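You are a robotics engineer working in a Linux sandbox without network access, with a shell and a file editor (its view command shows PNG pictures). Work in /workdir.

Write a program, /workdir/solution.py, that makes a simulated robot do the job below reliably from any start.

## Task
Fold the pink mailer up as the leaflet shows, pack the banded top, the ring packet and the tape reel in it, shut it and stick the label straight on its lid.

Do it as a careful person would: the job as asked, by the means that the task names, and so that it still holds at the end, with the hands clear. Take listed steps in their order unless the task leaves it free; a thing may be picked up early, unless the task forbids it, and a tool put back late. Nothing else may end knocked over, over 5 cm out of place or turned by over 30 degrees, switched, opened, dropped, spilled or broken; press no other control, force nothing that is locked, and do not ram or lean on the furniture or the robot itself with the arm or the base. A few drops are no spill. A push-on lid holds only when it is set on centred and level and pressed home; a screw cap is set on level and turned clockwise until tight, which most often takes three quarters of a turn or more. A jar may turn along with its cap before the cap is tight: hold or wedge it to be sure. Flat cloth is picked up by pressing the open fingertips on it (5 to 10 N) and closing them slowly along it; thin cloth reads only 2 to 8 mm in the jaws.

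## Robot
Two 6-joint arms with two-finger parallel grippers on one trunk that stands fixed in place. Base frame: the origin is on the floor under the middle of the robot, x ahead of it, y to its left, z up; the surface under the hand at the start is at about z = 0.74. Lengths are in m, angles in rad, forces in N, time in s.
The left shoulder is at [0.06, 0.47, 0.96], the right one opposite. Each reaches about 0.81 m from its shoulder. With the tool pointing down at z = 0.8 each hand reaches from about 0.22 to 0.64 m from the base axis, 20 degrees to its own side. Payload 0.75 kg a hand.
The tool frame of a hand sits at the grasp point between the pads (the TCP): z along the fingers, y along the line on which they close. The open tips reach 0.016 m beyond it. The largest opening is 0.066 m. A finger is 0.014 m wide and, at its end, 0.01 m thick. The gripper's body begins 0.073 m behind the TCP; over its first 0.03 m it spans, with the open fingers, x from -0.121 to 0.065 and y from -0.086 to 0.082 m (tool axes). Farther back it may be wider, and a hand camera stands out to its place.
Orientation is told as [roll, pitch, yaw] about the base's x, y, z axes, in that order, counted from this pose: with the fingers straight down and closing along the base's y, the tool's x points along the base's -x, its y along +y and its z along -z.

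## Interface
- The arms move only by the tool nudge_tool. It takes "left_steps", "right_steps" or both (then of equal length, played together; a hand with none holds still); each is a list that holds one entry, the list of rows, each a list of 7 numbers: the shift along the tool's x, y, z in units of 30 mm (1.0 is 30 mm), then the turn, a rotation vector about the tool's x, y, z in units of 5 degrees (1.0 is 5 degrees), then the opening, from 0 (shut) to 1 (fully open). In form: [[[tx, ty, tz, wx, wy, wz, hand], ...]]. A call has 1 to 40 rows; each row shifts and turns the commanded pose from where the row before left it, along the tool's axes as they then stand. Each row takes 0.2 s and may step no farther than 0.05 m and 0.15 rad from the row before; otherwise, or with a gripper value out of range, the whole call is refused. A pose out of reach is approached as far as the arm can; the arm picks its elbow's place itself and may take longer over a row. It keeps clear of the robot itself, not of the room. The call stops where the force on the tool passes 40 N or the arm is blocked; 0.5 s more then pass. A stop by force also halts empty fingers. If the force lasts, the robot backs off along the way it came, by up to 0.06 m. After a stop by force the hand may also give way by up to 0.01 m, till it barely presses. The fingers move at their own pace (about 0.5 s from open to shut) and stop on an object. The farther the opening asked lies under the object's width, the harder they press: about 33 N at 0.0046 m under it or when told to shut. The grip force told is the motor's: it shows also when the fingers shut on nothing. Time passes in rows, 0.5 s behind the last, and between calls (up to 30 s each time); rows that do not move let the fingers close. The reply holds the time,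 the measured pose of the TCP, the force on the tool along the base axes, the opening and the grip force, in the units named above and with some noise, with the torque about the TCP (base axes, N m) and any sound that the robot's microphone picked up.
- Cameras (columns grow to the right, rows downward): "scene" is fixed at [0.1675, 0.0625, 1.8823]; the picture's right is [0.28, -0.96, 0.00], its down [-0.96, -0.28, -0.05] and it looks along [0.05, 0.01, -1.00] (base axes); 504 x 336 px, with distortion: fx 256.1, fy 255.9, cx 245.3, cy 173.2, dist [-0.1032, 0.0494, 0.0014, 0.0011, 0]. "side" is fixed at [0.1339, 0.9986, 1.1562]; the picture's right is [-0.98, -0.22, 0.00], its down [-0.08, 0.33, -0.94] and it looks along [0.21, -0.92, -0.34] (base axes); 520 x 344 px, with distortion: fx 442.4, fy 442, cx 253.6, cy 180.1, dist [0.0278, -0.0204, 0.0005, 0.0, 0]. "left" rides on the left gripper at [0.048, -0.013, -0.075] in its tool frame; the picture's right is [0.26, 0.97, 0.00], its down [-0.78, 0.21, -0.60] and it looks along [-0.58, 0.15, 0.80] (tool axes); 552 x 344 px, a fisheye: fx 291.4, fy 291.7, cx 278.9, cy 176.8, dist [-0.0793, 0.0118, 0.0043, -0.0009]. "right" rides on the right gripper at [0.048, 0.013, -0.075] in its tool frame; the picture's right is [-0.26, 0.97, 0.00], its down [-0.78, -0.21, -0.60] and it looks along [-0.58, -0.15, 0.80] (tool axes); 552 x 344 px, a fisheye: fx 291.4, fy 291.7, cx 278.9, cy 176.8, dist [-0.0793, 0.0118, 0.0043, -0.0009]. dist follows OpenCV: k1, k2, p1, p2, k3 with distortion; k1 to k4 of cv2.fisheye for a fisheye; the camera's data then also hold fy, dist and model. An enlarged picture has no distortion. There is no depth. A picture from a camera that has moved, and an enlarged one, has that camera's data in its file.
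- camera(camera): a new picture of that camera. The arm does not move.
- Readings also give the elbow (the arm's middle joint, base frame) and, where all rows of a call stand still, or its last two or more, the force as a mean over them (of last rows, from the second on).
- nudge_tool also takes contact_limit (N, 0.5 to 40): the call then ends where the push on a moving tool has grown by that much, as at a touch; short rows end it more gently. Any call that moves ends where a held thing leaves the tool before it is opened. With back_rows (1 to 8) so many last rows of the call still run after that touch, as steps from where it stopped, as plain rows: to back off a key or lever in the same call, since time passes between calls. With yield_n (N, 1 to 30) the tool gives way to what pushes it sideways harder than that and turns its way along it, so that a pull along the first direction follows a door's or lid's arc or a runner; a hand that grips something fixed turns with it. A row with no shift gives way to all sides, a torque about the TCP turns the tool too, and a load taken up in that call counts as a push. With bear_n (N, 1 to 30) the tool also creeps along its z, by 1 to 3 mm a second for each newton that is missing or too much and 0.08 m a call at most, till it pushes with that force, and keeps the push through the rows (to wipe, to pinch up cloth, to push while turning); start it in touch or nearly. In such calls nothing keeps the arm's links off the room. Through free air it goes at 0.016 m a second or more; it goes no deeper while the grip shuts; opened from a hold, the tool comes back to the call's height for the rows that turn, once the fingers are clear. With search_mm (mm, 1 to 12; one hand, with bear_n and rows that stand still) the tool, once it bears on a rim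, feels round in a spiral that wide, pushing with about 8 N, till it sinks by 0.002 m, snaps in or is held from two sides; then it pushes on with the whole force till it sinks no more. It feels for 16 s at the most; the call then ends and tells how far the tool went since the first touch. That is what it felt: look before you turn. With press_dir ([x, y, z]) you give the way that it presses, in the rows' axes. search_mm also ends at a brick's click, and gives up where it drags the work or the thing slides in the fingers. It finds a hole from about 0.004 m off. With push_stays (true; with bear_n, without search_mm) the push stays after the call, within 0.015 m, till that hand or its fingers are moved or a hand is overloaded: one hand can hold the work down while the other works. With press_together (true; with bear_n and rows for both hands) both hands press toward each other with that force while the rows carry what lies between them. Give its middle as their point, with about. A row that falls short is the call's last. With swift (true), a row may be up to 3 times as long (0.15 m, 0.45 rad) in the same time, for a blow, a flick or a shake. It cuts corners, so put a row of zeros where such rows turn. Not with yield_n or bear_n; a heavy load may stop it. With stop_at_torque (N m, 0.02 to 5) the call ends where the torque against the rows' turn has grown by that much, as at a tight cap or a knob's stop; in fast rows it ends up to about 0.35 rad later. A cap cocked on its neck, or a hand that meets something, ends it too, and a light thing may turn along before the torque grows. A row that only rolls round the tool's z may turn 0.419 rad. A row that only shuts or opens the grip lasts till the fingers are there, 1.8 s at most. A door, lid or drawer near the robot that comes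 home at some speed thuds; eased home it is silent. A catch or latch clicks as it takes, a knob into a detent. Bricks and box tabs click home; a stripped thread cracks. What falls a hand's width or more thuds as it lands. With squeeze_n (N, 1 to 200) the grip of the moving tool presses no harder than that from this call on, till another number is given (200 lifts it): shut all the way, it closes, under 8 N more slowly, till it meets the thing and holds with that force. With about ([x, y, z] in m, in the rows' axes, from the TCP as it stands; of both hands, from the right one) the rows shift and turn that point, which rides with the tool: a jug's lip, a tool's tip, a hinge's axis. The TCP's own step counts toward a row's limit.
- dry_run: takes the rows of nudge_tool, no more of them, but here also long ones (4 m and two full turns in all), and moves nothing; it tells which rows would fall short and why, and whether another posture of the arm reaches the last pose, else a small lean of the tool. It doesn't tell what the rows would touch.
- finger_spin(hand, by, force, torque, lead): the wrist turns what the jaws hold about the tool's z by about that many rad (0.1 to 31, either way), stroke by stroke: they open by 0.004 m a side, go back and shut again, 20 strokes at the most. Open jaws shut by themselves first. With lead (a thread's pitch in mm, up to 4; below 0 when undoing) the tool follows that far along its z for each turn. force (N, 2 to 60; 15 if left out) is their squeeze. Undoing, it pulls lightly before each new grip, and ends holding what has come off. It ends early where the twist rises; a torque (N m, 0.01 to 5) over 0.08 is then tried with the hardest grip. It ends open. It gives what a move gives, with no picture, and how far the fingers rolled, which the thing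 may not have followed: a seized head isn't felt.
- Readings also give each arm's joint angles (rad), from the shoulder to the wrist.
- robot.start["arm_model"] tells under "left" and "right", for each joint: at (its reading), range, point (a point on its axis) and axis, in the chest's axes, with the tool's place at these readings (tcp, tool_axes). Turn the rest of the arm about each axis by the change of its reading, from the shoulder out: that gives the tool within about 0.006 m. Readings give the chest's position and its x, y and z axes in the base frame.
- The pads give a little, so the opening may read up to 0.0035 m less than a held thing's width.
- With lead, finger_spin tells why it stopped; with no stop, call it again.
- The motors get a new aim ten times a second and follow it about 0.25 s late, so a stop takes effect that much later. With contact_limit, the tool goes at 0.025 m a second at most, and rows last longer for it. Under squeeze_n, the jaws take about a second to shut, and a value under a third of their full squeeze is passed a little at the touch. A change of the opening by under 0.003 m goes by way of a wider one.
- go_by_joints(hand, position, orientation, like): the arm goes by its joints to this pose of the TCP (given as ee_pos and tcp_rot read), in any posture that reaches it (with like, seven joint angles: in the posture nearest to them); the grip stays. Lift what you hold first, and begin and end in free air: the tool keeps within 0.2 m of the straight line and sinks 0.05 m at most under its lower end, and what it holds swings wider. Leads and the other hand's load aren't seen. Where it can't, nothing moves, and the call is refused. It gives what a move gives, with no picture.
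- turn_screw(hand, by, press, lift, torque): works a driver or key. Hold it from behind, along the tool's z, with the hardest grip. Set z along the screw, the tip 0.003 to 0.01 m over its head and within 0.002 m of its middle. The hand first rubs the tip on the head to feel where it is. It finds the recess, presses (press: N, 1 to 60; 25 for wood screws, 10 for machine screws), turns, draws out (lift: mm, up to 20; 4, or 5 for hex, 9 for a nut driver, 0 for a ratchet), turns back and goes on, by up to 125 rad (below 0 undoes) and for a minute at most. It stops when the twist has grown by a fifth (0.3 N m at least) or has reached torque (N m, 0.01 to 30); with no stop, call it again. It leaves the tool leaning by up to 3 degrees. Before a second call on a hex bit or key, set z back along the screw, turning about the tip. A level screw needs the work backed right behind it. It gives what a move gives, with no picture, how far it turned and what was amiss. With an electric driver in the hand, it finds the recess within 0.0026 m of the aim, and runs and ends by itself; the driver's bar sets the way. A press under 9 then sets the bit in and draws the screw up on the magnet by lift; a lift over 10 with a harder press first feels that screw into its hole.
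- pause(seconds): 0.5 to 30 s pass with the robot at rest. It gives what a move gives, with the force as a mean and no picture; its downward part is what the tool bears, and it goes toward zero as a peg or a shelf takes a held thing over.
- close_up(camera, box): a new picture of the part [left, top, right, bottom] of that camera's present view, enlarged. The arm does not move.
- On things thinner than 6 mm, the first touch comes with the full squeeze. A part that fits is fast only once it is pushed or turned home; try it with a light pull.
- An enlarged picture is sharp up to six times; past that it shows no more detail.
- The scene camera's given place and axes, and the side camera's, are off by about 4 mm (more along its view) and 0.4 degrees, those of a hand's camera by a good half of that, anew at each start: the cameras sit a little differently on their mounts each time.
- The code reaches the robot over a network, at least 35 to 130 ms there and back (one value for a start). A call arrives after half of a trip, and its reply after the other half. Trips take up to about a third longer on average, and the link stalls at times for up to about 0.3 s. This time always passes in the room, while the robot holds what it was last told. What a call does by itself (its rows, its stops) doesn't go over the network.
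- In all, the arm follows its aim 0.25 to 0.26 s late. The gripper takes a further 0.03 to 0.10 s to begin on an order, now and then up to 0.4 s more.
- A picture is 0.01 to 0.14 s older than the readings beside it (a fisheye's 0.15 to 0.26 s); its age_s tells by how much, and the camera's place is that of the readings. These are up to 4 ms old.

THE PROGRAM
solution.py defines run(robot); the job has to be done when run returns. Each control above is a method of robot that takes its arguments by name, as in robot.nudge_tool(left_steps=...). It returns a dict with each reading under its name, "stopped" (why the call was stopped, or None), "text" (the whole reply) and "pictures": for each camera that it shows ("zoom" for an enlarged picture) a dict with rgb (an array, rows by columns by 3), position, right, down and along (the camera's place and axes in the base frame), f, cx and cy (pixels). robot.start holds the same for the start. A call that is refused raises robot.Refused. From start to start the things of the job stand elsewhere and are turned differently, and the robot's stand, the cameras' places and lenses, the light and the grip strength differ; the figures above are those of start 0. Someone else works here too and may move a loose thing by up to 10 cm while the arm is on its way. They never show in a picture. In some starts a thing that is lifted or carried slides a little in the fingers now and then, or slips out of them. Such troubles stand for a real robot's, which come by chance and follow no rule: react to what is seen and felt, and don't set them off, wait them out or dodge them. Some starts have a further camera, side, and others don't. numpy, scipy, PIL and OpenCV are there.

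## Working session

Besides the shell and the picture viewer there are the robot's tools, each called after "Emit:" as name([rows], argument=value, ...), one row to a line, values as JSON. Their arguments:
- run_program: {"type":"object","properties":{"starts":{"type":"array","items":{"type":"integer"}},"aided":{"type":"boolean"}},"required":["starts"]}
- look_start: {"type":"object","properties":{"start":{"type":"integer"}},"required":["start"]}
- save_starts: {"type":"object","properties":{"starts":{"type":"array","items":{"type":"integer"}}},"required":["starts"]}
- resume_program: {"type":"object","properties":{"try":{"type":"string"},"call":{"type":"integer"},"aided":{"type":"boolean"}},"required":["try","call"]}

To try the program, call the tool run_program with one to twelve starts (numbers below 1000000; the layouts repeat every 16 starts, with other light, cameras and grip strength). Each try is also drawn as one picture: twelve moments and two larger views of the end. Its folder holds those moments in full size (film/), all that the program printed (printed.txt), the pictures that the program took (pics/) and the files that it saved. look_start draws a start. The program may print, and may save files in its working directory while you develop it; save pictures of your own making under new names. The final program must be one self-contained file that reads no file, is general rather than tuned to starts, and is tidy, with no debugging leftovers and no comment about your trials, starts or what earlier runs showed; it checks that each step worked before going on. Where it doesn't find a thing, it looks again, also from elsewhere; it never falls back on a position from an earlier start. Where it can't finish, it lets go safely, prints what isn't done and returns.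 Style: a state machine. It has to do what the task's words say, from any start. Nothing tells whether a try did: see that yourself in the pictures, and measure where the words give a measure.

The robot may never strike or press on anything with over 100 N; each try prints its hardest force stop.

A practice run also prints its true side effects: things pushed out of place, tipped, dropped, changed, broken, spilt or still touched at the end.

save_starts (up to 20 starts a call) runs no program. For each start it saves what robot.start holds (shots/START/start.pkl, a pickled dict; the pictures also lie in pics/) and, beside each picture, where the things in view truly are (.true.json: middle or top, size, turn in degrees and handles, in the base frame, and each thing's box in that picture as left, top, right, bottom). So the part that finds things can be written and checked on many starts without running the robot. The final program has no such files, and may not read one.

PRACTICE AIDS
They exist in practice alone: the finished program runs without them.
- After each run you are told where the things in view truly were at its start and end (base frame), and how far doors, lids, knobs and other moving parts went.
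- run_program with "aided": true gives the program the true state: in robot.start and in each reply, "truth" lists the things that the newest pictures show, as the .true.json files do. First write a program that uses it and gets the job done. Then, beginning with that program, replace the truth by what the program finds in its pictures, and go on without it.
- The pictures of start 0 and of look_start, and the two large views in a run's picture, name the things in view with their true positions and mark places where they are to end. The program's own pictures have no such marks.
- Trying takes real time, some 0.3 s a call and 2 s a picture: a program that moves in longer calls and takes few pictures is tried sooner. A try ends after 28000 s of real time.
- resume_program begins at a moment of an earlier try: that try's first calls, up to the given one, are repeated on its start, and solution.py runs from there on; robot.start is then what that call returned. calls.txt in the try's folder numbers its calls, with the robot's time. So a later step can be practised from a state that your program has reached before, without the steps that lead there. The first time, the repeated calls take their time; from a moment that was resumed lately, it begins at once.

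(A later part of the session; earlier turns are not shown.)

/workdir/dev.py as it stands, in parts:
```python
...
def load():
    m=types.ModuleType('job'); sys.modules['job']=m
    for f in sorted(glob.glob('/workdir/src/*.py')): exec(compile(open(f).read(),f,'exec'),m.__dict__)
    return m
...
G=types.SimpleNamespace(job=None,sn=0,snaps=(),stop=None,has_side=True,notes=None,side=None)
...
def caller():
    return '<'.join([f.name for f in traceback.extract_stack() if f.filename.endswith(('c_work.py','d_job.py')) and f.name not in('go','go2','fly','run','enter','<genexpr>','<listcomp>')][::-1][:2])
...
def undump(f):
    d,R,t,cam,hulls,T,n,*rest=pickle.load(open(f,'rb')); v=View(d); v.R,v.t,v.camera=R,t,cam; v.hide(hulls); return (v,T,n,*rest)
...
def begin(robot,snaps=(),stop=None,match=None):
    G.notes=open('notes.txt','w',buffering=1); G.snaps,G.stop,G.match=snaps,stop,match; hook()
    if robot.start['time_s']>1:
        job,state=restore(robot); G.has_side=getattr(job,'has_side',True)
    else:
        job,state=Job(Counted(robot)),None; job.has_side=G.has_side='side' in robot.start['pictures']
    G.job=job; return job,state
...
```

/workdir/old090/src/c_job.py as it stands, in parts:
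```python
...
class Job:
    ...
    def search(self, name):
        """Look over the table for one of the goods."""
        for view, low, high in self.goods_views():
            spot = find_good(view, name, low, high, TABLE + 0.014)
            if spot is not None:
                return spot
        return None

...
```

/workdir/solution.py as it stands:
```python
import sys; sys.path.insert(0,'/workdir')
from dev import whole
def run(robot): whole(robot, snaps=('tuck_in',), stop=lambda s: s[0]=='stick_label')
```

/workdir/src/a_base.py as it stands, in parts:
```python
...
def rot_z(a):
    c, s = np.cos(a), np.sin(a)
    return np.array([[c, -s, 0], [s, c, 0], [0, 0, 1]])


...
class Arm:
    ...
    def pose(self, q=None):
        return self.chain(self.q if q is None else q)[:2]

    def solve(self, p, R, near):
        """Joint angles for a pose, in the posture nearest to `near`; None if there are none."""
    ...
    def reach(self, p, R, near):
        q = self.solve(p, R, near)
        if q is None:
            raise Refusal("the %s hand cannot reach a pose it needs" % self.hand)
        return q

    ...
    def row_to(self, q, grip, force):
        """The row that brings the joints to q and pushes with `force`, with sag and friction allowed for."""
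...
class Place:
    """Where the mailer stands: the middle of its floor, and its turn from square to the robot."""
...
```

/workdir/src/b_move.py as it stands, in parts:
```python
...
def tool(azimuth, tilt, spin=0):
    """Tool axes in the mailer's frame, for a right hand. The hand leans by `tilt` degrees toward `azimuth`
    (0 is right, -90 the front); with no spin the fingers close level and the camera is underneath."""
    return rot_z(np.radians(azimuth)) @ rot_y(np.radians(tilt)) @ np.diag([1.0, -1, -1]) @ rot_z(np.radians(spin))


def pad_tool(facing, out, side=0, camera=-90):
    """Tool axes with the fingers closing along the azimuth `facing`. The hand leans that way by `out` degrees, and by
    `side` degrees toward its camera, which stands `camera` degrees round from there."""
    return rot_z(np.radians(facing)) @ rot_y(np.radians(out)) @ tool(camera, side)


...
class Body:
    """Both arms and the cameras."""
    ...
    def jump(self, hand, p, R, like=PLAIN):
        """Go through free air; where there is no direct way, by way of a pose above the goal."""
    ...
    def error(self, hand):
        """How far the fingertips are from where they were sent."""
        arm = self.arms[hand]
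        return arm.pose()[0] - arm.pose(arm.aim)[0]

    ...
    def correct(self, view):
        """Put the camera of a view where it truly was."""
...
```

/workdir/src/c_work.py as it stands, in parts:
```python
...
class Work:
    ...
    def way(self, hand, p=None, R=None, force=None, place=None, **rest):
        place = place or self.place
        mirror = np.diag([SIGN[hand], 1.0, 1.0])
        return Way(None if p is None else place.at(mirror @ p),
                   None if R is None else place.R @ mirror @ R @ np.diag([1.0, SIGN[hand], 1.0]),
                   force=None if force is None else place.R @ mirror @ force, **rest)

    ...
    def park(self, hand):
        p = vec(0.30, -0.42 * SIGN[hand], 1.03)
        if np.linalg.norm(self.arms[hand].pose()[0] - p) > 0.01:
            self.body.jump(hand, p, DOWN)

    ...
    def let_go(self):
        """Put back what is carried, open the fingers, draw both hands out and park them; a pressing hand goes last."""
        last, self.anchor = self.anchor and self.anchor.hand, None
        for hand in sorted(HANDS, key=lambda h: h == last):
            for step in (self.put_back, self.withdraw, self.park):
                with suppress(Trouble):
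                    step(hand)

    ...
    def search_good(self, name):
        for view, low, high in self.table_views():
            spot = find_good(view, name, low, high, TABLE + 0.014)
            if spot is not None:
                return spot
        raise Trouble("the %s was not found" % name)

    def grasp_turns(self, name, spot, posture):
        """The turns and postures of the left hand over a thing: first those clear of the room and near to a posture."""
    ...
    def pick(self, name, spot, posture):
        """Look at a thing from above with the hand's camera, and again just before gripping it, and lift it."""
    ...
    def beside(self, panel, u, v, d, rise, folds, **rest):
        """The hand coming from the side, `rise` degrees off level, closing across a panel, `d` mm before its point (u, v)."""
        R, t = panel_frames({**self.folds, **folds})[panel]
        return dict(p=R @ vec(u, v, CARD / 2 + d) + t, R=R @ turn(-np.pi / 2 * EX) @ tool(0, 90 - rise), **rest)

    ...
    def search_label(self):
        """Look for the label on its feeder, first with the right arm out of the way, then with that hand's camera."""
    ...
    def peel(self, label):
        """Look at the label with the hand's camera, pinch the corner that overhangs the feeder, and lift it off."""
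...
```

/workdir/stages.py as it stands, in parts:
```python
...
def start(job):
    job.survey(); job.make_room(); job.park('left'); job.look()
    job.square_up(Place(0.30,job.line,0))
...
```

```bash
cd /workdir; for d in runs/103* runs/104* runs/105*; do echo "## $d"; cat $d/solution.py | head -5; cut -c1-420 $d/printed.txt | head -30; done; cat ex2.py; python - <<'EOF'
from dev import *
v,T,n,*rest=undump('runs/102_start80/v328_pick.pkl')
print(v.told)
for s in range(16):
    import json
    L=json.load(open(glob.glob(f'shots/{s}/pics/*scene.true.json')[0]))
    L=L if isinstance(L,list) else L.get('things',L)
    print(s,[(t['name'][:6],t['centre'][:2],t['yaw']) for t in L if t['name'] in('label','tape reel','ring packet','banded top')])
EOF
```

```text
## runs/103_start83
import sys; sys.path.insert(0,'/workdir')
from ex3 import main
def run(robot): main(robot)
0.251 -180 32 41 every row is in reach
0.251 -150 10 36 every row is in reach
0.251 -120 8 30 every row is in reach
0.251 -90 8 24 every row is in reach
0.251 -60 8 18 every row is in reach
0.251 -30 7 12 every row is in reach
0.251 0 9 7 every row is in reach
0.251 30 7 12 every row is in reach
0.251 60 8 18 every row is in reach
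0.251 90 8 24 every row is in reach
0.251 120 8 30 every row is in reach
0.251 150 10 0 Trouble('a hand cannot follow its path')
0.265 -180 32 41 every row is in reach
0.265 -150 18 36 every row is in reach
0.265 -120 8 30 every row is in reach
0.265 -90 8 24 every row is in reach
0.265 -60 8 18 every row is in reach
0.265 -30 16 12 every row is in reach
0.265 0 20 7 every row is in reach
0.265 30 16 12 every row is in reach
0.265 60 8 18 every row is in reach
0.265 90 8 24 every row is in reach
0.265 120 8 30 every row is in reach
0.265 150 18 0 Trouble('a hand cannot follow its path')
[ 0.275 -0.325  0.   ] 0 9 3 8 every row is in reach
[ 0.275 -0.325  0.   ] 10 5 11 8 every row is in reach
[ 0.275 -0.325  0.   ] 20 22 29 8 every row is in reach
[ 0.275 -0.425  0.   ] 0 9 3 8 every row is in reach
[ 0.275 -0.425  0.   ] 10 5 11 8 every row is in reach
[ 0.275 -0.425  0.   ] 20 22 29 8 every row is in reach
## runs/104_start74
import sys; sys.path.insert(0,'/workdir')
from ex3 import main
def run(robot): main(robot)
[(330, array([ 0.436,  0.27 ,  2.449, -0.   ,  0.423, -0.088])), (345, array([ 0.436,  0.27 ,  2.449, -0.   ,  0.423,  0.174])), (0, array([ 0.436,  0.27 ,  2.449, -0.   ,  0.423,  0.436]))]
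  find tape reel left [0.272 0.354 0.   ] [0.279, 0.359, 0.757]
T the tape reel is not where it was
[ 0.454  0.206  2.084 -0.023  1.196 -0.056] (array([0.307, 0.355, 0.841]), array([[-0.816,  0.498, -0.294],
       [ 0.47 ,  0.867,  0.167],
       [ 0.338, -0.002, -0.941]]))
  [19] STOP peel stopped in row 17 (right hand): the held thing left the tool; the commanded pose is now the measured one
(array([ 0.248, -0.338,  0.897]), array([[-1.   , -0.002, -0.02 ],
       [-0.018,  0.503,  0.864],
       [ 0.008,  0.864, -0.503]])) [-0.001  0.001 -0.003]
## runs/104_start80
import sys; sys.path.insert(0,'/workdir')
from ex3 import main
def run(robot): main(robot)
[(195, array([ 0.5  ,  0.204,  2.59 , -0.   ,  0.348, -2.379])), (180, array([ 0.5  ,  0.204,  2.59 , -0.   ,  0.348, -2.641])), (210, array([ 0.5  ,  0.204,  2.59 , -0.   ,  0.348, -2.118]))]
  find tape reel left [0.256 0.364 0.   ] [0.251, 0.37, 0.757]
  find tape reel left [0.217 0.315 0.   ] [0.251, 0.37, 0.757]
T the tape reel has been moved
[ 0.494  0.051  2.574  0.002  0.511 -2.388] (array([0.257, 0.364, 0.78 ]), array([[ 0.966,  0.258,  0.004],
       [ 0.258, -0.966, -0.004],
       [ 0.003,  0.005, -1.   ]]))
(array([ 0.246, -0.352,  0.907]), array([[-0.996,  0.037,  0.083],
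       [ 0.091,  0.5  ,  0.861],
       [-0.01 ,  0.865, -0.502]])) [ 0.002 -0.001  0.007]
## runs/105_start80
import sys; sys.path.insert(0,'/workdir')
from ex3 import main
def run(robot): main(robot)
[(195, array([ 0.5  ,  0.204,  2.59 , -0.   ,  0.348, -2.379])), (180, array([ 0.5  ,  0.204,  2.59 , -0.   ,  0.348, -2.641])), (210, array([ 0.5  ,  0.204,  2.59 , -0.   ,  0.348, -2.118]))]
  find tape reel left [0.255 0.365 0.   ] [0.251, 0.37, 0.757]
  find tape reel left [0.254 0.369 0.   ] [0.251, 0.37, 0.757]
[ 0.497 -0.293  2.445  0.     0.995 -2.384] (array([0.253, 0.365, 0.884]), array([[ 0.966,  0.258, -0.005],
       [ 0.258, -0.966,  0.003],
       [-0.004, -0.004, -1.   ]]))
  [14] MOVED tape reel [0.249, 0.364, 0.892] 13 [0.253, 0.368, 0.762] -96.0 1
  [26] STOP peel stopped in row 9 (right hand): the force on the tool passed its limit at 40 N (the readings are from after the stop); the commanded pose is now the measured one
T stopped in row 9 (right hand): the force on the tool passed its limit at 40 N (the readings are from after the stop); the commanded pose is now the measured one
(array([ 0.245, -0.352,  0.817]), array([[-0.998,  0.032,  0.06 ],
       [ 0.068,  0.492,  0.868],
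       [-0.002,  0.87 , -0.493]])) [0. 0. 0.]
from dev import *
import dev
def tell(job,hand,tag,grip):
    T=job.body.robot.truth; n=job.body.robot.n
    f={k:T['pink mailer %s %s'%(hand,m)]['now'] if 'pink mailer %s %s'%(hand,m) in T else 0 for k,m in(('inner','inner wall'),('top','wall top'),('outer','outer wall'))}
    fresh=''.join('*' if T.get('pink mailer %s %s'%(hand,m),{}).get('n')==n else '-' for m in('inner wall','wall top','outer wall'))
    R,t=panel_frames({'right '+k:v for k,v in f.items()})['right inner']; e=R@vec(232.8,-22,0)+t
    p,Rt=job.arms[hand].pose(); m=np.diag([SIGN[hand],1,1]); y=m@job.place.R.T@Rt[:,1]; y=y*np.sign(y[0]); pad=job.tip(hand)+y*33*grip
    note('   %s %-8s I%.1f T%.1f O%.1f %s edge(%.1f,%.1f) pad(%.1f,%.1f) dw%.1f e%s F%s box%s'%(hand[0],tag,f['inner'],f['top'],f['outer'],fresh,e[0],e[2],pad[0],pad[2],job.arms[hand].width/MM-66*grip,ints(job.miss(hand)),ints(m@job.place.R.T@job.arms[hand].load),np.round(job.place.local(T['pink mailer']['centre'])[0]*SIGN[hand],1)))
def lifts(job,hand,plan):
    job.hold(other(hand),'floor'); grip=0.85
    job.fly(hand,vec(*FLAP_GRIP,90),pad_tool(0,8))
    for top,lean0,lean1,push,depth in plan:
        def raised(a,aside=(0,0,0),k=1,**rest):
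            R=pad_tool(0,np.interp(a,[12,62],[lean0,lean1])); y=R[:,1]*np.sign(R[0,1])
            end=job.point('right inner',FLAP_END,{'right top':a/2,'right inner':a/2})-1.35*EZ+depth*R[:,2]
            end[2]=max(end[2],-1-10*y[2])
            return dict(p=end-33*grip*y+aside,R=R,grip=grip,force=k*vec(-cosd(a),0,-sind(a))*np.interp(a,[20,58],[push,push*0.4]),**{'speed':0.05,**rest})
        note('  lift',hand,top,lean0,lean1,push,depth)
        job.go(hand,raised(0,(10,0,30),0,speed=0.1),raised(0,(6,0,10),0),free=True); job.body.settle(hand)
        job.go(hand,raised(0,(6,0,0),0,speed=0.02),raised(0,(-2,0,0),rows=3)); tell(job,hand,'touch',grip)
        job.go(hand,raised(5,(-2,0,0),rows=10)); tell(job,hand,'5',grip)
        for a in (12,20,30,45,62):
            if a>top: break
            job.go(hand,raised(a,(-2,0,0))); tell(job,hand,str(a),grip); last=a
        job.go(hand,raised(last,(12+last*0.4,0,0),0),raised(0,(14,0,30),0),free=True); tell(job,hand,'rest',grip)
def run_exp(robot,plans,**k):
    def lw(job):
        for hand,plan in zip(HANDS,plans): lifts(job,hand,plan)
    Job.lift_walls=lw; whole(robot,**k)
def run_pinch(robot,**k):
    go=Work.go
    def go2(job,hand,*w,**o):
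        go(job,hand,*w,**o)
        if 'pinch_flap' in caller(): tell(job,hand,caller().split('<')[0],job.arms[hand].grip)
    Work.go=go2
    def lw(job):
        for hand in HANDS:
            job.hold(other(hand),'floor')
            try: job.pinch_flap(hand)
            except Trouble as e: note('   FAILED',e)
            p=job.tip(hand); job.go(hand,dict(grip=0.6),dict(p=p+[30,0,60]))
    Job.lift_walls=lw; whole(robot,**k)
(array([[ 0.124, -0.805, -0.58 ],
       [-0.992, -0.103, -0.069],
       [-0.004,  0.584, -0.812]]), array([0.299, 0.37 , 0.87 ]))
0 [('banded', [0.398, 0.374], -94.0), ('ring p', [0.309, 0.486], 176.0), ('tape r', [0.251, 0.37], -98.0), ('label', [0.276, -0.337], -91.0)]
1 [('banded', [0.451, 0.558], 163.0), ('ring p', [0.35, 0.44], -98.0), ('tape r', [0.263, 0.293], 0.0), ('label', [0.329, -0.308], -92.0)]
2 [('banded', [0.423, 0.333], -91.0), ('ring p', [0.35, 0.359], -103.0), ('tape r', [0.276, 0.321], -95.0), ('label', [0.274, -0.375], -90.0)]
3 [('banded', [0.421, 0.354], -90.0), ('ring p', [0.439, 0.49], -4.0), ('tape r', [0.275, 0.341], -94.0), ('label', [0.324, -0.325], -90.0)]
4 [('banded', [0.434, 0.316], -83.0), ('ring p', [0.358, 0.332], -95.0), ('tape r', [0.291, 0.283], -87.0), ('label', [0.328, -0.437], -89.0)]
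5 [('banded', [0.447, 0.372], -83.0), ('ring p', [0.372, 0.389], -95.0), ('tape r', [0.304, 0.341], -87.0), ('label', [0.325, -0.325], -90.0)]
6 [('banded', [0.478, 0.328], -102.0), ('ring p', [0.412, 0.368], -114.0), ('tape r', [0.332, 0.345], -106.0), ('label', [0.325, -0.375], -90.0)]
7 [('banded', [0.418, 0.318], -94.0), ('ring p', [0.347, 0.349], -106.0), ('tape r', [0.271, 0.314], -98.0), ('label', [0.275, -0.375], -90.0)]
8 [('banded', [0.469, 0.357], -84.0), ('ring p', [0.395, 0.529], 124.0), ('tape r', [0.325, 0.326], -88.0), ('label', [0.326, -0.347], -88.0)]
9 [('banded', [0.426, 0.525], 14.0), ('ring p', [0.505, 0.423], -113.0), ('tape r', [0.426, 0.398], -105.0), ('label', [0.375, -0.325], -90.0)]
10 [('banded', [0.422, 0.396], -81.0), ('ring p', [0.268, 0.511], -83.0), ('tape r', [0.279, 0.359], -85.0), ('label', [0.274, -0.325], -90.0)]
11 [('banded', [0.537, 0.413], -3.0), ('ring p', [0.422, 0.336], -95.0), ('tape r', [0.354, 0.288], -87.0), ('label', [0.325, -0.364], -91.0)]
12 [('banded', [0.413, 0.353], -89.0), ('ring p', [0.278, 0.512], 108.0), ('tape r', [0.267, 0.335], -93.0), ('label', [0.274, -0.325], -90.0)]
13 [('banded', [0.424, 0.33], -87.0), ('ring p', [0.349, 0.351], -99.0), ('tape r', [0.279, 0.306], -91.0), ('label', [0.274, -0.425], -90.0)]
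14 [('banded', [0.425, 0.42], -86.0), ('ring p', [0.468, 0.588], 168.0), ('tape r', [0.261, 0.298], -71.0), ('label', [0.325, -0.275], -90.0)]
15 [('banded', [0.475, 0.413], -85.0), ('ring p', [0.474, 0.567], -56.0), ('tape r', [0.33, 0.386], -89.0), ('label', [0.374, -0.275], -90.0)]
```

```bash
cd /workdir && cat > ex3.py <<'EOF'
from dev import *
def main(robot):
    job,_=begin(robot); G.notes=None; b=job.body
    y0=[t for t in robot.start['truth'] if t['name']=='tape reel'][0]['centre'][0]
    reel=y0<0.26
    old=pickle.load(open('/workdir/runs/102_start80/ck318_pack.pkl' if reel else sorted(glob.glob('/workdir/runs/102_start74/ck*_stick_label.pkl'))[0],'rb'))[4]
    job.place,job.folds=old.place,old.folds
    for h,a in job.arms.items():
        o=old.arms[h]; a.aim=a.aim+o.offset; a.offset,a.mount,a.lag=o.offset,o.mount,o.lag; print(h,a.offset)
    b.scene_error=old.body.scene_error; b.correct(b.scene)
    job.park('right'); job.park('left')
    call=Body.call
    def call2(s,name,**a):
        if name=='nudge_tool' and any(w in caller() for w in('pick','peel')):
            t=robot.dry_run(**{k:v for k,v in a.items() if 'steps' in k})['text']
            if 'every row' not in t: print('DRY',caller(),t[:600])
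        return call(s,name,**a)
    Body.call=call2
    if reel:
        try:
            name='tape reel'; spot=job.search_good(name)
            arm=job.arms['left']; beside = job.way("left", vec(200, -40, 145), pad_tool(0, 0, -12, 90), speed=0.1)
            posture = arm.reach(beside.p, beside.R, CAMERA_AHEAD)
            print([(round(np.degrees(y)),q) for y,q in job.grasp_turns(name,spot,posture)[:3]])
            job.pick(name,spot,posture)
        except Trouble as t: print('T',t)
        print(arm.q,arm.pose())
        job.let_go()
    try: job.peel(job.search_label())
    except Trouble as t: print('T',t)
    print(job.arms['right'].pose(),b.error('right'))
EOF
cat > solution.py <<'EOF'
import sys; sys.path.insert(0,'/workdir')
from ex3 import main
def run(robot): main(robot)
EOF
ls runs/102_start74/ck*stick* runs/102_start80/ck318*
```

```text
runs/102_start74/ck436_stick_label.pkl
runs/102_start74/ck458_stick_label.pkl
runs/102_start74/ck469_stick_label.pkl
runs/102_start74/ck480_stick_label.pkl
runs/102_start80/ck318_pack.pkl
```

Emit:
run_program(starts=[74,80], aided=true)

```text
start 74: the program ran to its end; ended at 22 s after 17 calls; force stops 0; side effects: order label is still touched; picture: runs/107_start74/film.png
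truly, at the start (base frame, m): pink mailer middle [0.326, 0.057, 0.741], turned -69.0 degrees; banded top middle [0.422, 0.396, 0.757], turned -81.0 degrees; pink mailer inside top [0.33, 0.059, 0.743], turned -69.0 degrees; ring packet middle [0.268, 0.511, 0.748], turned -83.0 degrees; tape reel middle [0.279, 0.359, 0.757], turned -85.0 degrees; label middle [0.275, -0.325, 0.815], turned -90.0 degrees; pink mailer front wall middle [0.247, 0.027, 0.741], turned to -0.0 degrees (shut 90.0, open 0.0); pink mailer right front ear middle [0.284, -0.068, 0.741], turned to -0.0 degrees (shut 90.0, open 0.0); pink mailer right outer wall middle [0.369, -0.055, 0.741], turned to -0.0 degrees (shut 90.0, open 0.0); pink mailer left front ear middle [0.211, 0.122, 0.741], turned to -0.0 degrees (shut 90.0, open 0.0); pink mailer back wall middle [0.406, 0.088, 0.741], turned to -0.0 degrees (shut 90.0, open 0.0); pink mailer left outer wall middle [0.283, 0.169, 0.741], turned to -0.0 degrees (shut 90.0, open 0.0); pink mailer right wall top middle [0.384, -0.092, 0.741], turned to 0.0 degrees (shut 90.0, open 0.0); pink mailer right back ear middle [0.441, -0.007, 0.741], turned to 0.0 degrees (shut 90.0, open 0.0); small green board middle [0.352, 0.39, 0.744], turned -85.0 degrees; pink mailer left back ear middle [0.368, 0.182, 0.741], turned to 0.0 degrees (shut 90.0, open 0.0)
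truly, at the end (base frame, m): pink mailer middle [0.326, 0.057, 0.741], turned -69.0 degrees; banded top middle [0.422, 0.396, 0.757], turned -81.0 degrees; pink mailer inside top [0.33, 0.059, 0.743], turned -69.0 degrees; ring packet middle [0.268, 0.511, 0.748], turned -83.0 degrees; tape reel middle [0.279, 0.359, 0.757], turned -85.0 degrees; label middle [0.272, -0.328, 0.89], turned -91.0 degrees; label feeder middle [0.315, -0.325, 0.777], turned -90.0 degrees; small green board middle [0.352, 0.39, 0.744], turned -85.0 degrees; pink mailer right inner wall middle [0.398, -0.128, 0.741], turned to 0.0 degrees (shut 90.0, open 0.0); pink mailer right front ear middle [0.284, -0.068, 0.741], turned to -0.0 degrees (shut 90.0, open 0.0); pink mailer right wall top middle [0.384, -0.092, 0.741], turned to 0.0 degrees (shut 90.0, open 0.0); pink mailer left inner wall middle [0.255, 0.243, 0.741], turned to 0.0 degrees (shut 90.0, open 0.0); pink mailer right outer wall middle [0.369, -0.055, 0.741], turned to -0.0 degrees (shut 90.0, open 0.0); pink mailer left wall top middle [0.269, 0.207, 0.741], turned to 0.0 degrees (shut 90.0, open 0.0); pink mailer left back ear middle [0.368, 0.182, 0.741], turned to 0.0 degrees (shut 90.0, open 0.0); pink mailer left outer wall middle [0.283, 0.169, 0.741], turned to -0.0 degrees (shut 90.0, open 0.0)
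truly, parts that move: pink mailer front wall turns from 90 (shut) to 0 (open) degrees: -0 at the start, -0 to -0 on the way, -0 at the end; pink mailer right front ear turns from 90 (shut) to 0 (open) degrees: -0 at the start, -0 to -0 on the way, -0 at the end; pink mailer right outer wall turns from 90 (shut) to 0 (open) degrees: -0 at the start, -0 to -0 on the way, -0 at the end; pink mailer left front ear turns from 90 (shut) to 0 (open) degrees: -0 at the start, -0 to -0 on the way, -0 at the end; pink mailer back wall turns from 90 (shut) to 0 (open) degrees: -0 at the start, -0 to -0 on the way, -0 at the end; pink mailer left outer wall turns from 90 (shut) to 0 (open) degrees: -0 at the start, -0 to -0 on the way, -0 at the end; pink mailer right wall top turns from 90 (shut) to 0 (open) degrees: 0 at the start, 0 to 0 on the way, 0 at the end; pink mailer right back ear turns from 90 (shut) to 0 (open) degrees: 0 at the start, 0 to 0 on the way, 0 at the end
left [ 0.021  0.01  -0.012 -0.046  0.01   0.05 ]
right [ 0.001  0.005 -0.001 -0.02   0.023  0.056]
(array([ 0.236, -0.341,  0.899]), array([[-1.   ,  0.005,  0.003],
       [ 0.005,  0.499,  0.867],
       [ 0.003,  0.867, -0.499]])) [-0.002  0.002 -0.001]

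start 80: the program ran to its end; ended at 48 s after 39 calls; force stops 0; side effects: none; picture: runs/107_start80/film.png
truly, at the start (base frame, m): pink mailer middle [0.26, 0.005, 0.741], turned -114.0 degrees; banded top middle [0.398, 0.374, 0.757], turned -94.0 degrees; pink mailer inside top [0.264, 0.003, 0.743], turned -114.0 degrees; ring packet middle [0.309, 0.486, 0.748], turned 176.0 degrees; tape reel middle [0.251, 0.37, 0.757], turned -98.0 degrees; label middle [0.276, -0.337, 0.815], turned -91.0 degrees; small green board middle [0.329, 0.384, 0.744], turned -98.0 degrees; pink mailer back wall middle [0.339, -0.03, 0.741], turned to -0.0 degrees (shut 90.0, open 0.0); pink mailer right back ear middle [0.296, -0.122, 0.741], turned to 0.0 degrees (shut 90.0, open 0.0); pink mailer right outer wall middle [0.211, -0.105, 0.741], turned to -0.0 degrees (shut 90.0, open 0.0); pink mailer left back ear middle [0.379, 0.063, 0.741], turned to 0.0 degrees (shut 90.0, open 0.0); pink mailer front wall middle [0.183, 0.04, 0.741], turned to -0.0 degrees (shut 90.0, open 0.0); pink mailer lid middle [0.415, -0.064, 0.741], turned to -0.0 degrees (shut 90.0, open 0.0); pink mailer left outer wall middle [0.309, 0.115, 0.741], turned to -0.0 degrees (shut 90.0, open 0.0); pink mailer right front ear middle [0.142, -0.053, 0.741], turned to -0.0 degrees (shut 90.0, open 0.0); pink mailer right wall top middle [0.195, -0.141, 0.741], turned to 0.0 degrees (shut 90.0, open 0.0)
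truly, at the end (base frame, m): pink mailer middle [0.26, 0.005, 0.741], turned -114.0 degrees; banded top middle [0.398, 0.374, 0.757], turned -94.0 degrees; pink mailer inside top [0.264, 0.003, 0.743], turned -114.0 degrees; ring packet middle [0.309, 0.486, 0.748], turned 176.0 degrees; tape reel middle [0.252, 0.369, 0.757], turned -98.0 degrees; label middle [0.276, -0.337, 0.815], turned -91.0 degrees; label feeder middle [0.316, -0.338, 0.777], turned -91.0 degrees; pink mailer right inner wall middle [0.179, -0.176, 0.741], turned to 0.0 degrees (shut 90.0, open 0.0); pink mailer right wall top middle [0.195, -0.141, 0.741], turned to 0.0 degrees (shut 90.0, open 0.0); pink mailer right lid wing middle [0.374, -0.154, 0.741], turned to 0.0 degrees (shut 90.0, open 0.0); pink mailer right back ear middle [0.296, -0.122, 0.741], turned to 0.0 degrees (shut 90.0, open 0.0); small green board middle [0.329, 0.384, 0.744], turned -98.0 degrees; pink mailer right outer wall middle [0.211, -0.105, 0.741], turned to -0.0 degrees (shut 90.0, open 0.0); pink mailer left inner wall middle [0.342, 0.186, 0.741], turned to 0.0 degrees (shut 90.0, open 0.0); pink mailer lid middle [0.415, -0.064, 0.741], turned to -0.0 degrees (shut 90.0, open 0.0); pink mailer back wall middle [0.339, -0.03, 0.741], turned to -0.0 degrees (shut 90.0, open 0.0)
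truly, parts that move: pink mailer back wall turns from 90 (shut) to 0 (open) degrees: -0 at the start, -0 to -0 on the way, -0 at the end; pink mailer right back ear turns from 90 (shut) to 0 (open) degrees: 0 at the start, 0 to 0 on the way, 0 at the end; pink mailer right outer wall turns from 90 (shut) to 0 (open) degrees: -0 at the start, -0 to -0 on the way, -0 at the end; pink mailer left back ear turns from 90 (shut) to 0 (open) degrees: 0 at the start, 0 to 0 on the way, 0 at the end; pink mailer front wall turns from 90 (shut) to 0 (open) degrees: -0 at the start, -0 to -0 on the way, -0 at the end; pink mailer lid turns from 90 (shut) to 0 (open) degrees: -0 at the start, -0 to -0 on the way, -0 at the end; pink mailer left outer wall turns from 90 (shut) to 0 (open) degrees: -0 at the start, -0 to -0 on the way, -0 at the end; pink mailer right front ear turns from 90 (shut) to 0 (open) degrees: -0 at the start, -0 to -0 on the way, -0 at the end
left [-0.008 -0.004 -0.003  0.041  0.019  0.086]
right [-0.003 -0.002  0.007 -0.011  0.034 -0.049]
[(180, array([ 0.501,  0.197,  2.606, -0.   ,  0.339, -2.64 ])), (195, array([ 0.501,  0.197,  2.606, -0.   ,  0.339, -2.379])), (210, array([ 0.501,  0.197,  2.606, -0.   ,  0.339, -2.117]))]
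  [5] REFUSED go_by_joints it found no way there; nothing moved
  [8] REFUSED go_by_joints it found no way there; nothing moved
  find tape reel left [0.248 0.366 0.   ] [0.251, 0.37, 0.757]
  find tape reel left [0.248 0.365 0.   ] [0.251, 0.37, 0.757]
[ 0.507 -0.315  2.461  0.008  0.998 -2.384] (array([0.247, 0.365, 0.885]), array([[ 0.968,  0.252, -0.005],
       [ 0.252, -0.968, -0.004],
       [-0.006,  0.003, -1.   ]]))
  [18] MOVED tape reel [0.251, 0.368, 0.89] 17 [0.252, 0.369, 0.759] -98.0 0
DRY peel right hand would fall short: row 2, 3 (row 2: the arm would meet the robot's body; short by 0.005 m and 0.0 rad; another posture of the arm reaches the last pose)
  [30] SHORT 24 time_s: 48.0
left_ee_pos: [0.3054, 0.4242, 1.0427]
left_tcp_rot: [0.04, -0.014, -0.105]
left_force: [1.7, -1.1, -2.2]
left_moment: [-0.08, -0.09, -0.03]
left_width: 0.0609
left_grip_force: 0.1
left_joint angles: [0.218, -0.365, 0.0, 2.0, -0.042, 1.497, 0.115]
left_elbow: [0.0091, 0.4819, 1.2617]
right_ee_pos: [0.2297, -0.3996, 0.8313]
right_tcp_rot: [1.073, 0.037, -0.065]
right_force: [1.4, -1.5, 2.1]
right_moment: [0.08, -0.02, 0.09]
right_width: 0.0194
right_grip_force: 0.1
right_joint angles: [-0.576, 0.333, 0.0, 2.679, -2.157, -1.141, 1.735]
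right_elbow: [0.1907, -0.5552, 1.226]
right hand out of reach, approached as far as the arm can: row 2 (row 2: the arm would meet the robot's body; 
(array([ 0.227, -0.388,  0.817]), array([[-0.999,  0.015,  0.033],
       [ 0.037,  0.506,  0.862],
       [-0.004,  0.862, -0.507]])) [-0.006 -0.034 -0.083]
```

```bash
cd /workdir; for d in runs/107*; do echo "## $d"; cut -c1-900 $d/printed.txt | head -40; done
```

```text
## runs/107_start74
left [ 0.021  0.01  -0.012 -0.046  0.01   0.05 ]
right [ 0.001  0.005 -0.001 -0.02   0.023  0.056]
(array([ 0.236, -0.341,  0.899]), array([[-1.   ,  0.005,  0.003],
       [ 0.005,  0.499,  0.867],
       [ 0.003,  0.867, -0.499]])) [-0.002  0.002 -0.001]
## runs/107_start80
left [-0.008 -0.004 -0.003  0.041  0.019  0.086]
right [-0.003 -0.002  0.007 -0.011  0.034 -0.049]
[(180, array([ 0.501,  0.197,  2.606, -0.   ,  0.339, -2.64 ])), (195, array([ 0.501,  0.197,  2.606, -0.   ,  0.339, -2.379])), (210, array([ 0.501,  0.197,  2.606, -0.   ,  0.339, -2.117]))]
  [5] REFUSED go_by_joints it found no way there; nothing moved
  [8] REFUSED go_by_joints it found no way there; nothing moved
  find tape reel left [0.248 0.366 0.   ] [0.251, 0.37, 0.757]
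  find tape reel left [0.248 0.365 0.   ] [0.251, 0.37, 0.757]
[ 0.507 -0.315  2.461  0.008  0.998 -2.384] (array([0.247, 0.365, 0.885]), array([[ 0.968,  0.252, -0.005],
       [ 0.252, -0.968, -0.004],
       [-0.006,  0.003, -1.   ]]))
  [18] MOVED tape reel [0.251, 0.368, 0.89] 17 [0.252, 0.369, 0.759] -98.0 0
DRY peel right hand would fall short: row 2, 3 (row 2: the arm would meet the robot's body; short by 0.005 m and 0.0 rad; another posture of the arm reaches the last pose)
  [30] SHORT 24 time_s: 48.0
left_ee_pos: [0.3054, 0.4242, 1.0427]
left_tcp_rot: [0.04, -0.014, -0.105]
left_force: [1.7, -1.1, -2.2]
left_moment: [-0.08, -0.09, -0.03]
left_width: 0.0609
left_grip_force: 0.1
left_joint angles: [0.218, -0.365, 0.0, 2.0, -0.042, 1.497, 0.115]
left_elbow: [0.0091, 0.4819, 1.2617]
right_ee_pos: [0.2297, -0.3996, 0.8313]
right_tcp_rot: [1.073, 0.037, -0.065]
right_force: [1.4, -1.5, 2.1]
right_moment: [0.08, -0.02, 0.09]
right_width: 0.0194
right_grip_force: 0.1
right_joint angles: [-0.576, 0.333, 0.0, 2.679, -2.157, -1.141, 1.735]
right_elbow: [0.1907, -0.5552, 1.226]
right hand out of reach, approached as far as the arm can: row 2 (row 2: the arm would meet the robot's body; 
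(array([ 0.227, -0.388,  0.817]), array([[-0.999,  0.015,  0.033],
       [ 0.037,  0.506,  0.862],
       [-0.004,  0.862, -0.507]])) [-0.006 -0.034 -0.083]
```

```bash
cd /workdir && cat > ex3.py <<'EOF'
from dev import *
import copy
def main(robot):
    job,_=begin(robot); G.notes=None; b=job.body
    job.place=Place(0.36,0.03,0)
    job.park('right'); job.park('left')
    arm=job.arms['right']
    def ok(ways,h='right'):
        a=copy.deepcopy(job.arms[h]); rows=[]; q=a.aim
        for w in ways:
            q=a.solve(w.p,w.R,q)
            if q is None: return None
            rows.append(a.row_to(q,0.3,np.zeros(3)))
        t=robot.dry_run(**{h+'_steps':[rows]})['text']
        m=re.search(r'short: row (\d+)',t)
        return int(m.group(1))-1 if m else len(rows)
    for y in (-0.325,-0.375,-0.425):
        L=Place(0.275,y,0); R=tool(0,60,90); p=vec(*LABEL_PINCH,75)
        e=job.way('right',p-60*R[:,2]+[0,-15,15]+[0,30,0],R,place=L); b.jump('right',e.p,e.R,SIDE_ON)
        for az in (0,6):
          for tilt in (60,54,48):
            out=[]
            for spin in (70,80,90,100,110):
                R=tool(az,tilt,spin); ds=np.arange(30,-41,-3)
                n=ok([job.way('right',p+[0,d,0],R,place=L) for d in ds])
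                out.append('%d:%s'%(spin,None if n is None else -ds[n-1] if n else 'x'))
            print(y,az,tilt,*out)
    job.park('right')
    for y in (0.30,0.37,0.44,0.51):
        out=[]
        for yaw in (150,165,180,195,210,240,270,300,330,0,30,60,90):
            R=rot_z(np.radians(yaw))@DOWN; xs=np.arange(0.33,0.19,-0.005)
            q=job.arms['left'].solve(vec(0.33,y,0.9),R,CAMERA_AHEAD)
            a=job.arms['left']; keep=a.aim
            try: b.jump('left',vec(0.33,y,0.9),R,CAMERA_AHEAD)
            except Trouble: out.append('%d:-'%yaw); continue
            n=ok([Way(vec(x,y,0.745),R) for x in xs],'left')
            out.append('%d:%s'%(yaw,None if n is None else '%.3f'%xs[n-1] if n else 'x'))
        print(y,*out)
EOF
```

```text
(no output)
```

Emit:
run_program(starts=[80], aided=true)

```text
start 80: the program ran to its end; ended at 100 s after 195 calls; force stops 0; side effects: none; picture: runs/108_start80/film.png
truly, at the start (base frame, m): pink mailer middle [0.26, 0.005, 0.741], turned -114.0 degrees; banded top middle [0.398, 0.374, 0.757], turned -94.0 degrees; pink mailer inside top [0.264, 0.003, 0.743], turned -114.0 degrees; ring packet middle [0.309, 0.486, 0.748], turned 176.0 degrees; tape reel middle [0.251, 0.37, 0.757], turned -98.0 degrees; label middle [0.276, -0.337, 0.815], turned -91.0 degrees; small green board middle [0.329, 0.384, 0.744], turned -98.0 degrees; pink mailer back wall middle [0.339, -0.03, 0.741], turned to -0.0 degrees (shut 90.0, open 0.0); pink mailer right back ear middle [0.296, -0.122, 0.741], turned to 0.0 degrees (shut 90.0, open 0.0); pink mailer right outer wall middle [0.211, -0.105, 0.741], turned to -0.0 degrees (shut 90.0, open 0.0); pink mailer left back ear middle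 [0.379, 0.063, 0.741], turned to 0.0 degrees (shut 90.0, open 0.0); pink mailer front wall middle [0.183, 0.04, 0.741], turned to -0.0 degrees (shut 90.0, open 0.0); pink mailer lid middle [0.415, -0.064, 0.741], turned to -0.0 degrees (shut 90.0, open 0.0); pink mailer left outer wall middle [0.309, 0.115, 0.741], turned to -0.0 degrees (shut 90.0, open 0.0); pink mailer right front ear middle [0.142, -0.053, 0.741], turned to -0.0 degrees (shut 90.0, open 0.0); pink mailer right wall top middle [0.195, -0.141, 0.741], turned to 0.0 degrees (shut 90.0, open 0.0)
truly, at the end (base frame, m): pink mailer middle [0.26, 0.005, 0.741], turned -114.0 degrees; banded top middle [0.398, 0.374, 0.757], turned -94.0 degrees; pink mailer inside top [0.264, 0.003, 0.743], turned -114.0 degrees; ring packet middle [0.309, 0.486, 0.748], turned 176.0 degrees; tape reel middle [0.251, 0.37, 0.757], turned -98.0 degrees; label middle [0.276, -0.337, 0.815], turned -91.0 degrees; small green board middle [0.329, 0.384, 0.744], turned -98.0 degrees; label feeder middle [0.316, -0.338, 0.777], turned -91.0 degrees; skirt on a hanger middle [0.498, -0.725, 1.092], turned -178.0 degrees; pink mailer left inner wall middle [0.342, 0.186, 0.741], turned to 0.0 degrees (shut 90.0, open 0.0); pink mailer left wall top middle [0.326, 0.151, 0.741], turned to 0.0 degrees (shut 90.0, open 0.0); pink mailer right inner wall middle [0.179, -0.176, 0.741], turned to 0.0 degrees (shut 90.0, open 0.0); pink mailer right lid wing middle [0.374, -0.154, 0.741], turned to 0.0 degrees (shut 90.0, open 0.0); pink mailer left front ear middle [0.225, 0.132, 0.741], turned to -0.0 degrees (shut 90.0, open 0.0); pink mailer right wall top middle [0.195, -0.141, 0.741], turned to 0.0 degrees (shut 90.0,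 open 0.0); pink mailer right back ear middle [0.296, -0.122, 0.741], turned to 0.0 degrees (shut 90.0, open 0.0)
truly, parts that move: pink mailer back wall turns from 90 (shut) to 0 (open) degrees: -0 at the start, -0 to -0 on the way, -0 at the end; pink mailer right back ear turns from 90 (shut) to 0 (open) degrees: 0 at the start, 0 to 0 on the way, 0 at the end; pink mailer right outer wall turns from 90 (shut) to 0 (open) degrees: -0 at the start, -0 to -0 on the way, -0 at the end; pink mailer left back ear turns from 90 (shut) to 0 (open) degrees: 0 at the start, 0 to 0 on the way, 0 at the end; pink mailer front wall turns from 90 (shut) to 0 (open) degrees: -0 at the start, -0 to -0 on the way, -0 at the end; pink mailer lid turns from 90 (shut) to 0 (open) degrees: -0 at the start, -0 to -0 on the way, -0 at the end; pink mailer left outer wall turns from 90 (shut) to 0 (open) degrees: -0 at the start, -0 to -0 on the way, -0 at the end; pink mailer right front ear turns from 90 (shut) to 0 (open) degrees: -0 at the start, -0 to -0 on the way, -0 at the end
-0.325 0 60 70:9 80:9 90:15 100:21 110:9
-0.325 0 54 70:9 80:12 90:21 100:21 110:12
-0.325 0 48 70:12 80:18 90:30 100:21 110:15
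-0.325 6 60 70:18 80:18 90:21 100:30 110:24
-0.325 6 54 70:18 80:21 90:27 100:33 110:24
-0.325 6 48 70:21 80:24 90:33 100:36 110:27
-0.375 0 60 70:6 80:6 90:12 100:21 110:9
-0.375 0 54 70:6 80:9 90:18 100:21 110:9
-0.375 0 48 70:9 80:15 90:18 100:24 110:15
-0.375 6 60 70:15 80:15 90:18 100:27 110:21
-0.375 6 54 70:15 80:18 90:24 100:30 110:24
-0.375 6 48 70:18 80:21 90:27 100:33 110:27
-0.425 0 60 70:18 80:15 90:15 100:18 110:9
-0.425 0 54 70:15 80:12 90:15 100:18 110:9
-0.425 0 48 70:15 80:12 90:15 100:21 110:15
-0.425 6 60 70:30 80:27 90:27 100:27 110:21
-0.425 6 54 70:27 80:24 90:24 100:27 110:21
-0.425 6 48 70:24 80:24 90:24 100:27 110:27
0.3 150:- 165:0.215 180:0.205 195:0.220 210:0.235 240:0.245 270:0.250 300:0.240 330:0.230 0:0.230 30:0.235 60:0.250 90:0.255
0.37 150:None 165:0.270 180:0.255 195:0.220 210:0.235 240:0.250 270:0.250 300:0.250 330:0.230 0:0.235 30:0.235 60:0.250 90:0.255
0.44 150:0.280 165:None 180:0.290 195:0.280 210:0.260 240:0.255 270:0.250 300:0.250 330:0.235 0:0.235 30:0.235 60:0.255 90:0.255
0.51 150:0.255 165:0.280 180:0.290 195:None 210:0.275 240:0.255 270:0.255 300:0.255 330:0.235 0:0.235 30:0.235 60:0.255 90:0.255
```

```bash
cd /workdir; for d in runs/108*; do echo "## $d"; cut -c1-900 $d/printed.txt | head -60; done
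```

```text
## runs/108_start80
-0.325 0 60 70:9 80:9 90:15 100:21 110:9
-0.325 0 54 70:9 80:12 90:21 100:21 110:12
-0.325 0 48 70:12 80:18 90:30 100:21 110:15
-0.325 6 60 70:18 80:18 90:21 100:30 110:24
-0.325 6 54 70:18 80:21 90:27 100:33 110:24
-0.325 6 48 70:21 80:24 90:33 100:36 110:27
-0.375 0 60 70:6 80:6 90:12 100:21 110:9
-0.375 0 54 70:6 80:9 90:18 100:21 110:9
-0.375 0 48 70:9 80:15 90:18 100:24 110:15
-0.375 6 60 70:15 80:15 90:18 100:27 110:21
-0.375 6 54 70:15 80:18 90:24 100:30 110:24
-0.375 6 48 70:18 80:21 90:27 100:33 110:27
-0.425 0 60 70:18 80:15 90:15 100:18 110:9
-0.425 0 54 70:15 80:12 90:15 100:18 110:9
-0.425 0 48 70:15 80:12 90:15 100:21 110:15
-0.425 6 60 70:30 80:27 90:27 100:27 110:21
-0.425 6 54 70:27 80:24 90:24 100:27 110:21
-0.425 6 48 70:24 80:24 90:24 100:27 110:27
0.3 150:- 165:0.215 180:0.205 195:0.220 210:0.235 240:0.245 270:0.250 300:0.240 330:0.230 0:0.230 30:0.235 60:0.250 90:0.255
0.37 150:None 165:0.270 180:0.255 195:0.220 210:0.235 240:0.250 270:0.250 300:0.250 330:0.230 0:0.235 30:0.235 60:0.250 90:0.255
0.44 150:0.280 165:None 180:0.290 195:0.280 210:0.260 240:0.255 270:0.250 300:0.250 330:0.235 0:0.235 30:0.235 60:0.255 90:0.255
0.51 150:0.255 165:0.280 180:0.290 195:None 210:0.275 240:0.255 270:0.255 300:0.255 330:0.235 0:0.235 30:0.235 60:0.255 90:0.255
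```

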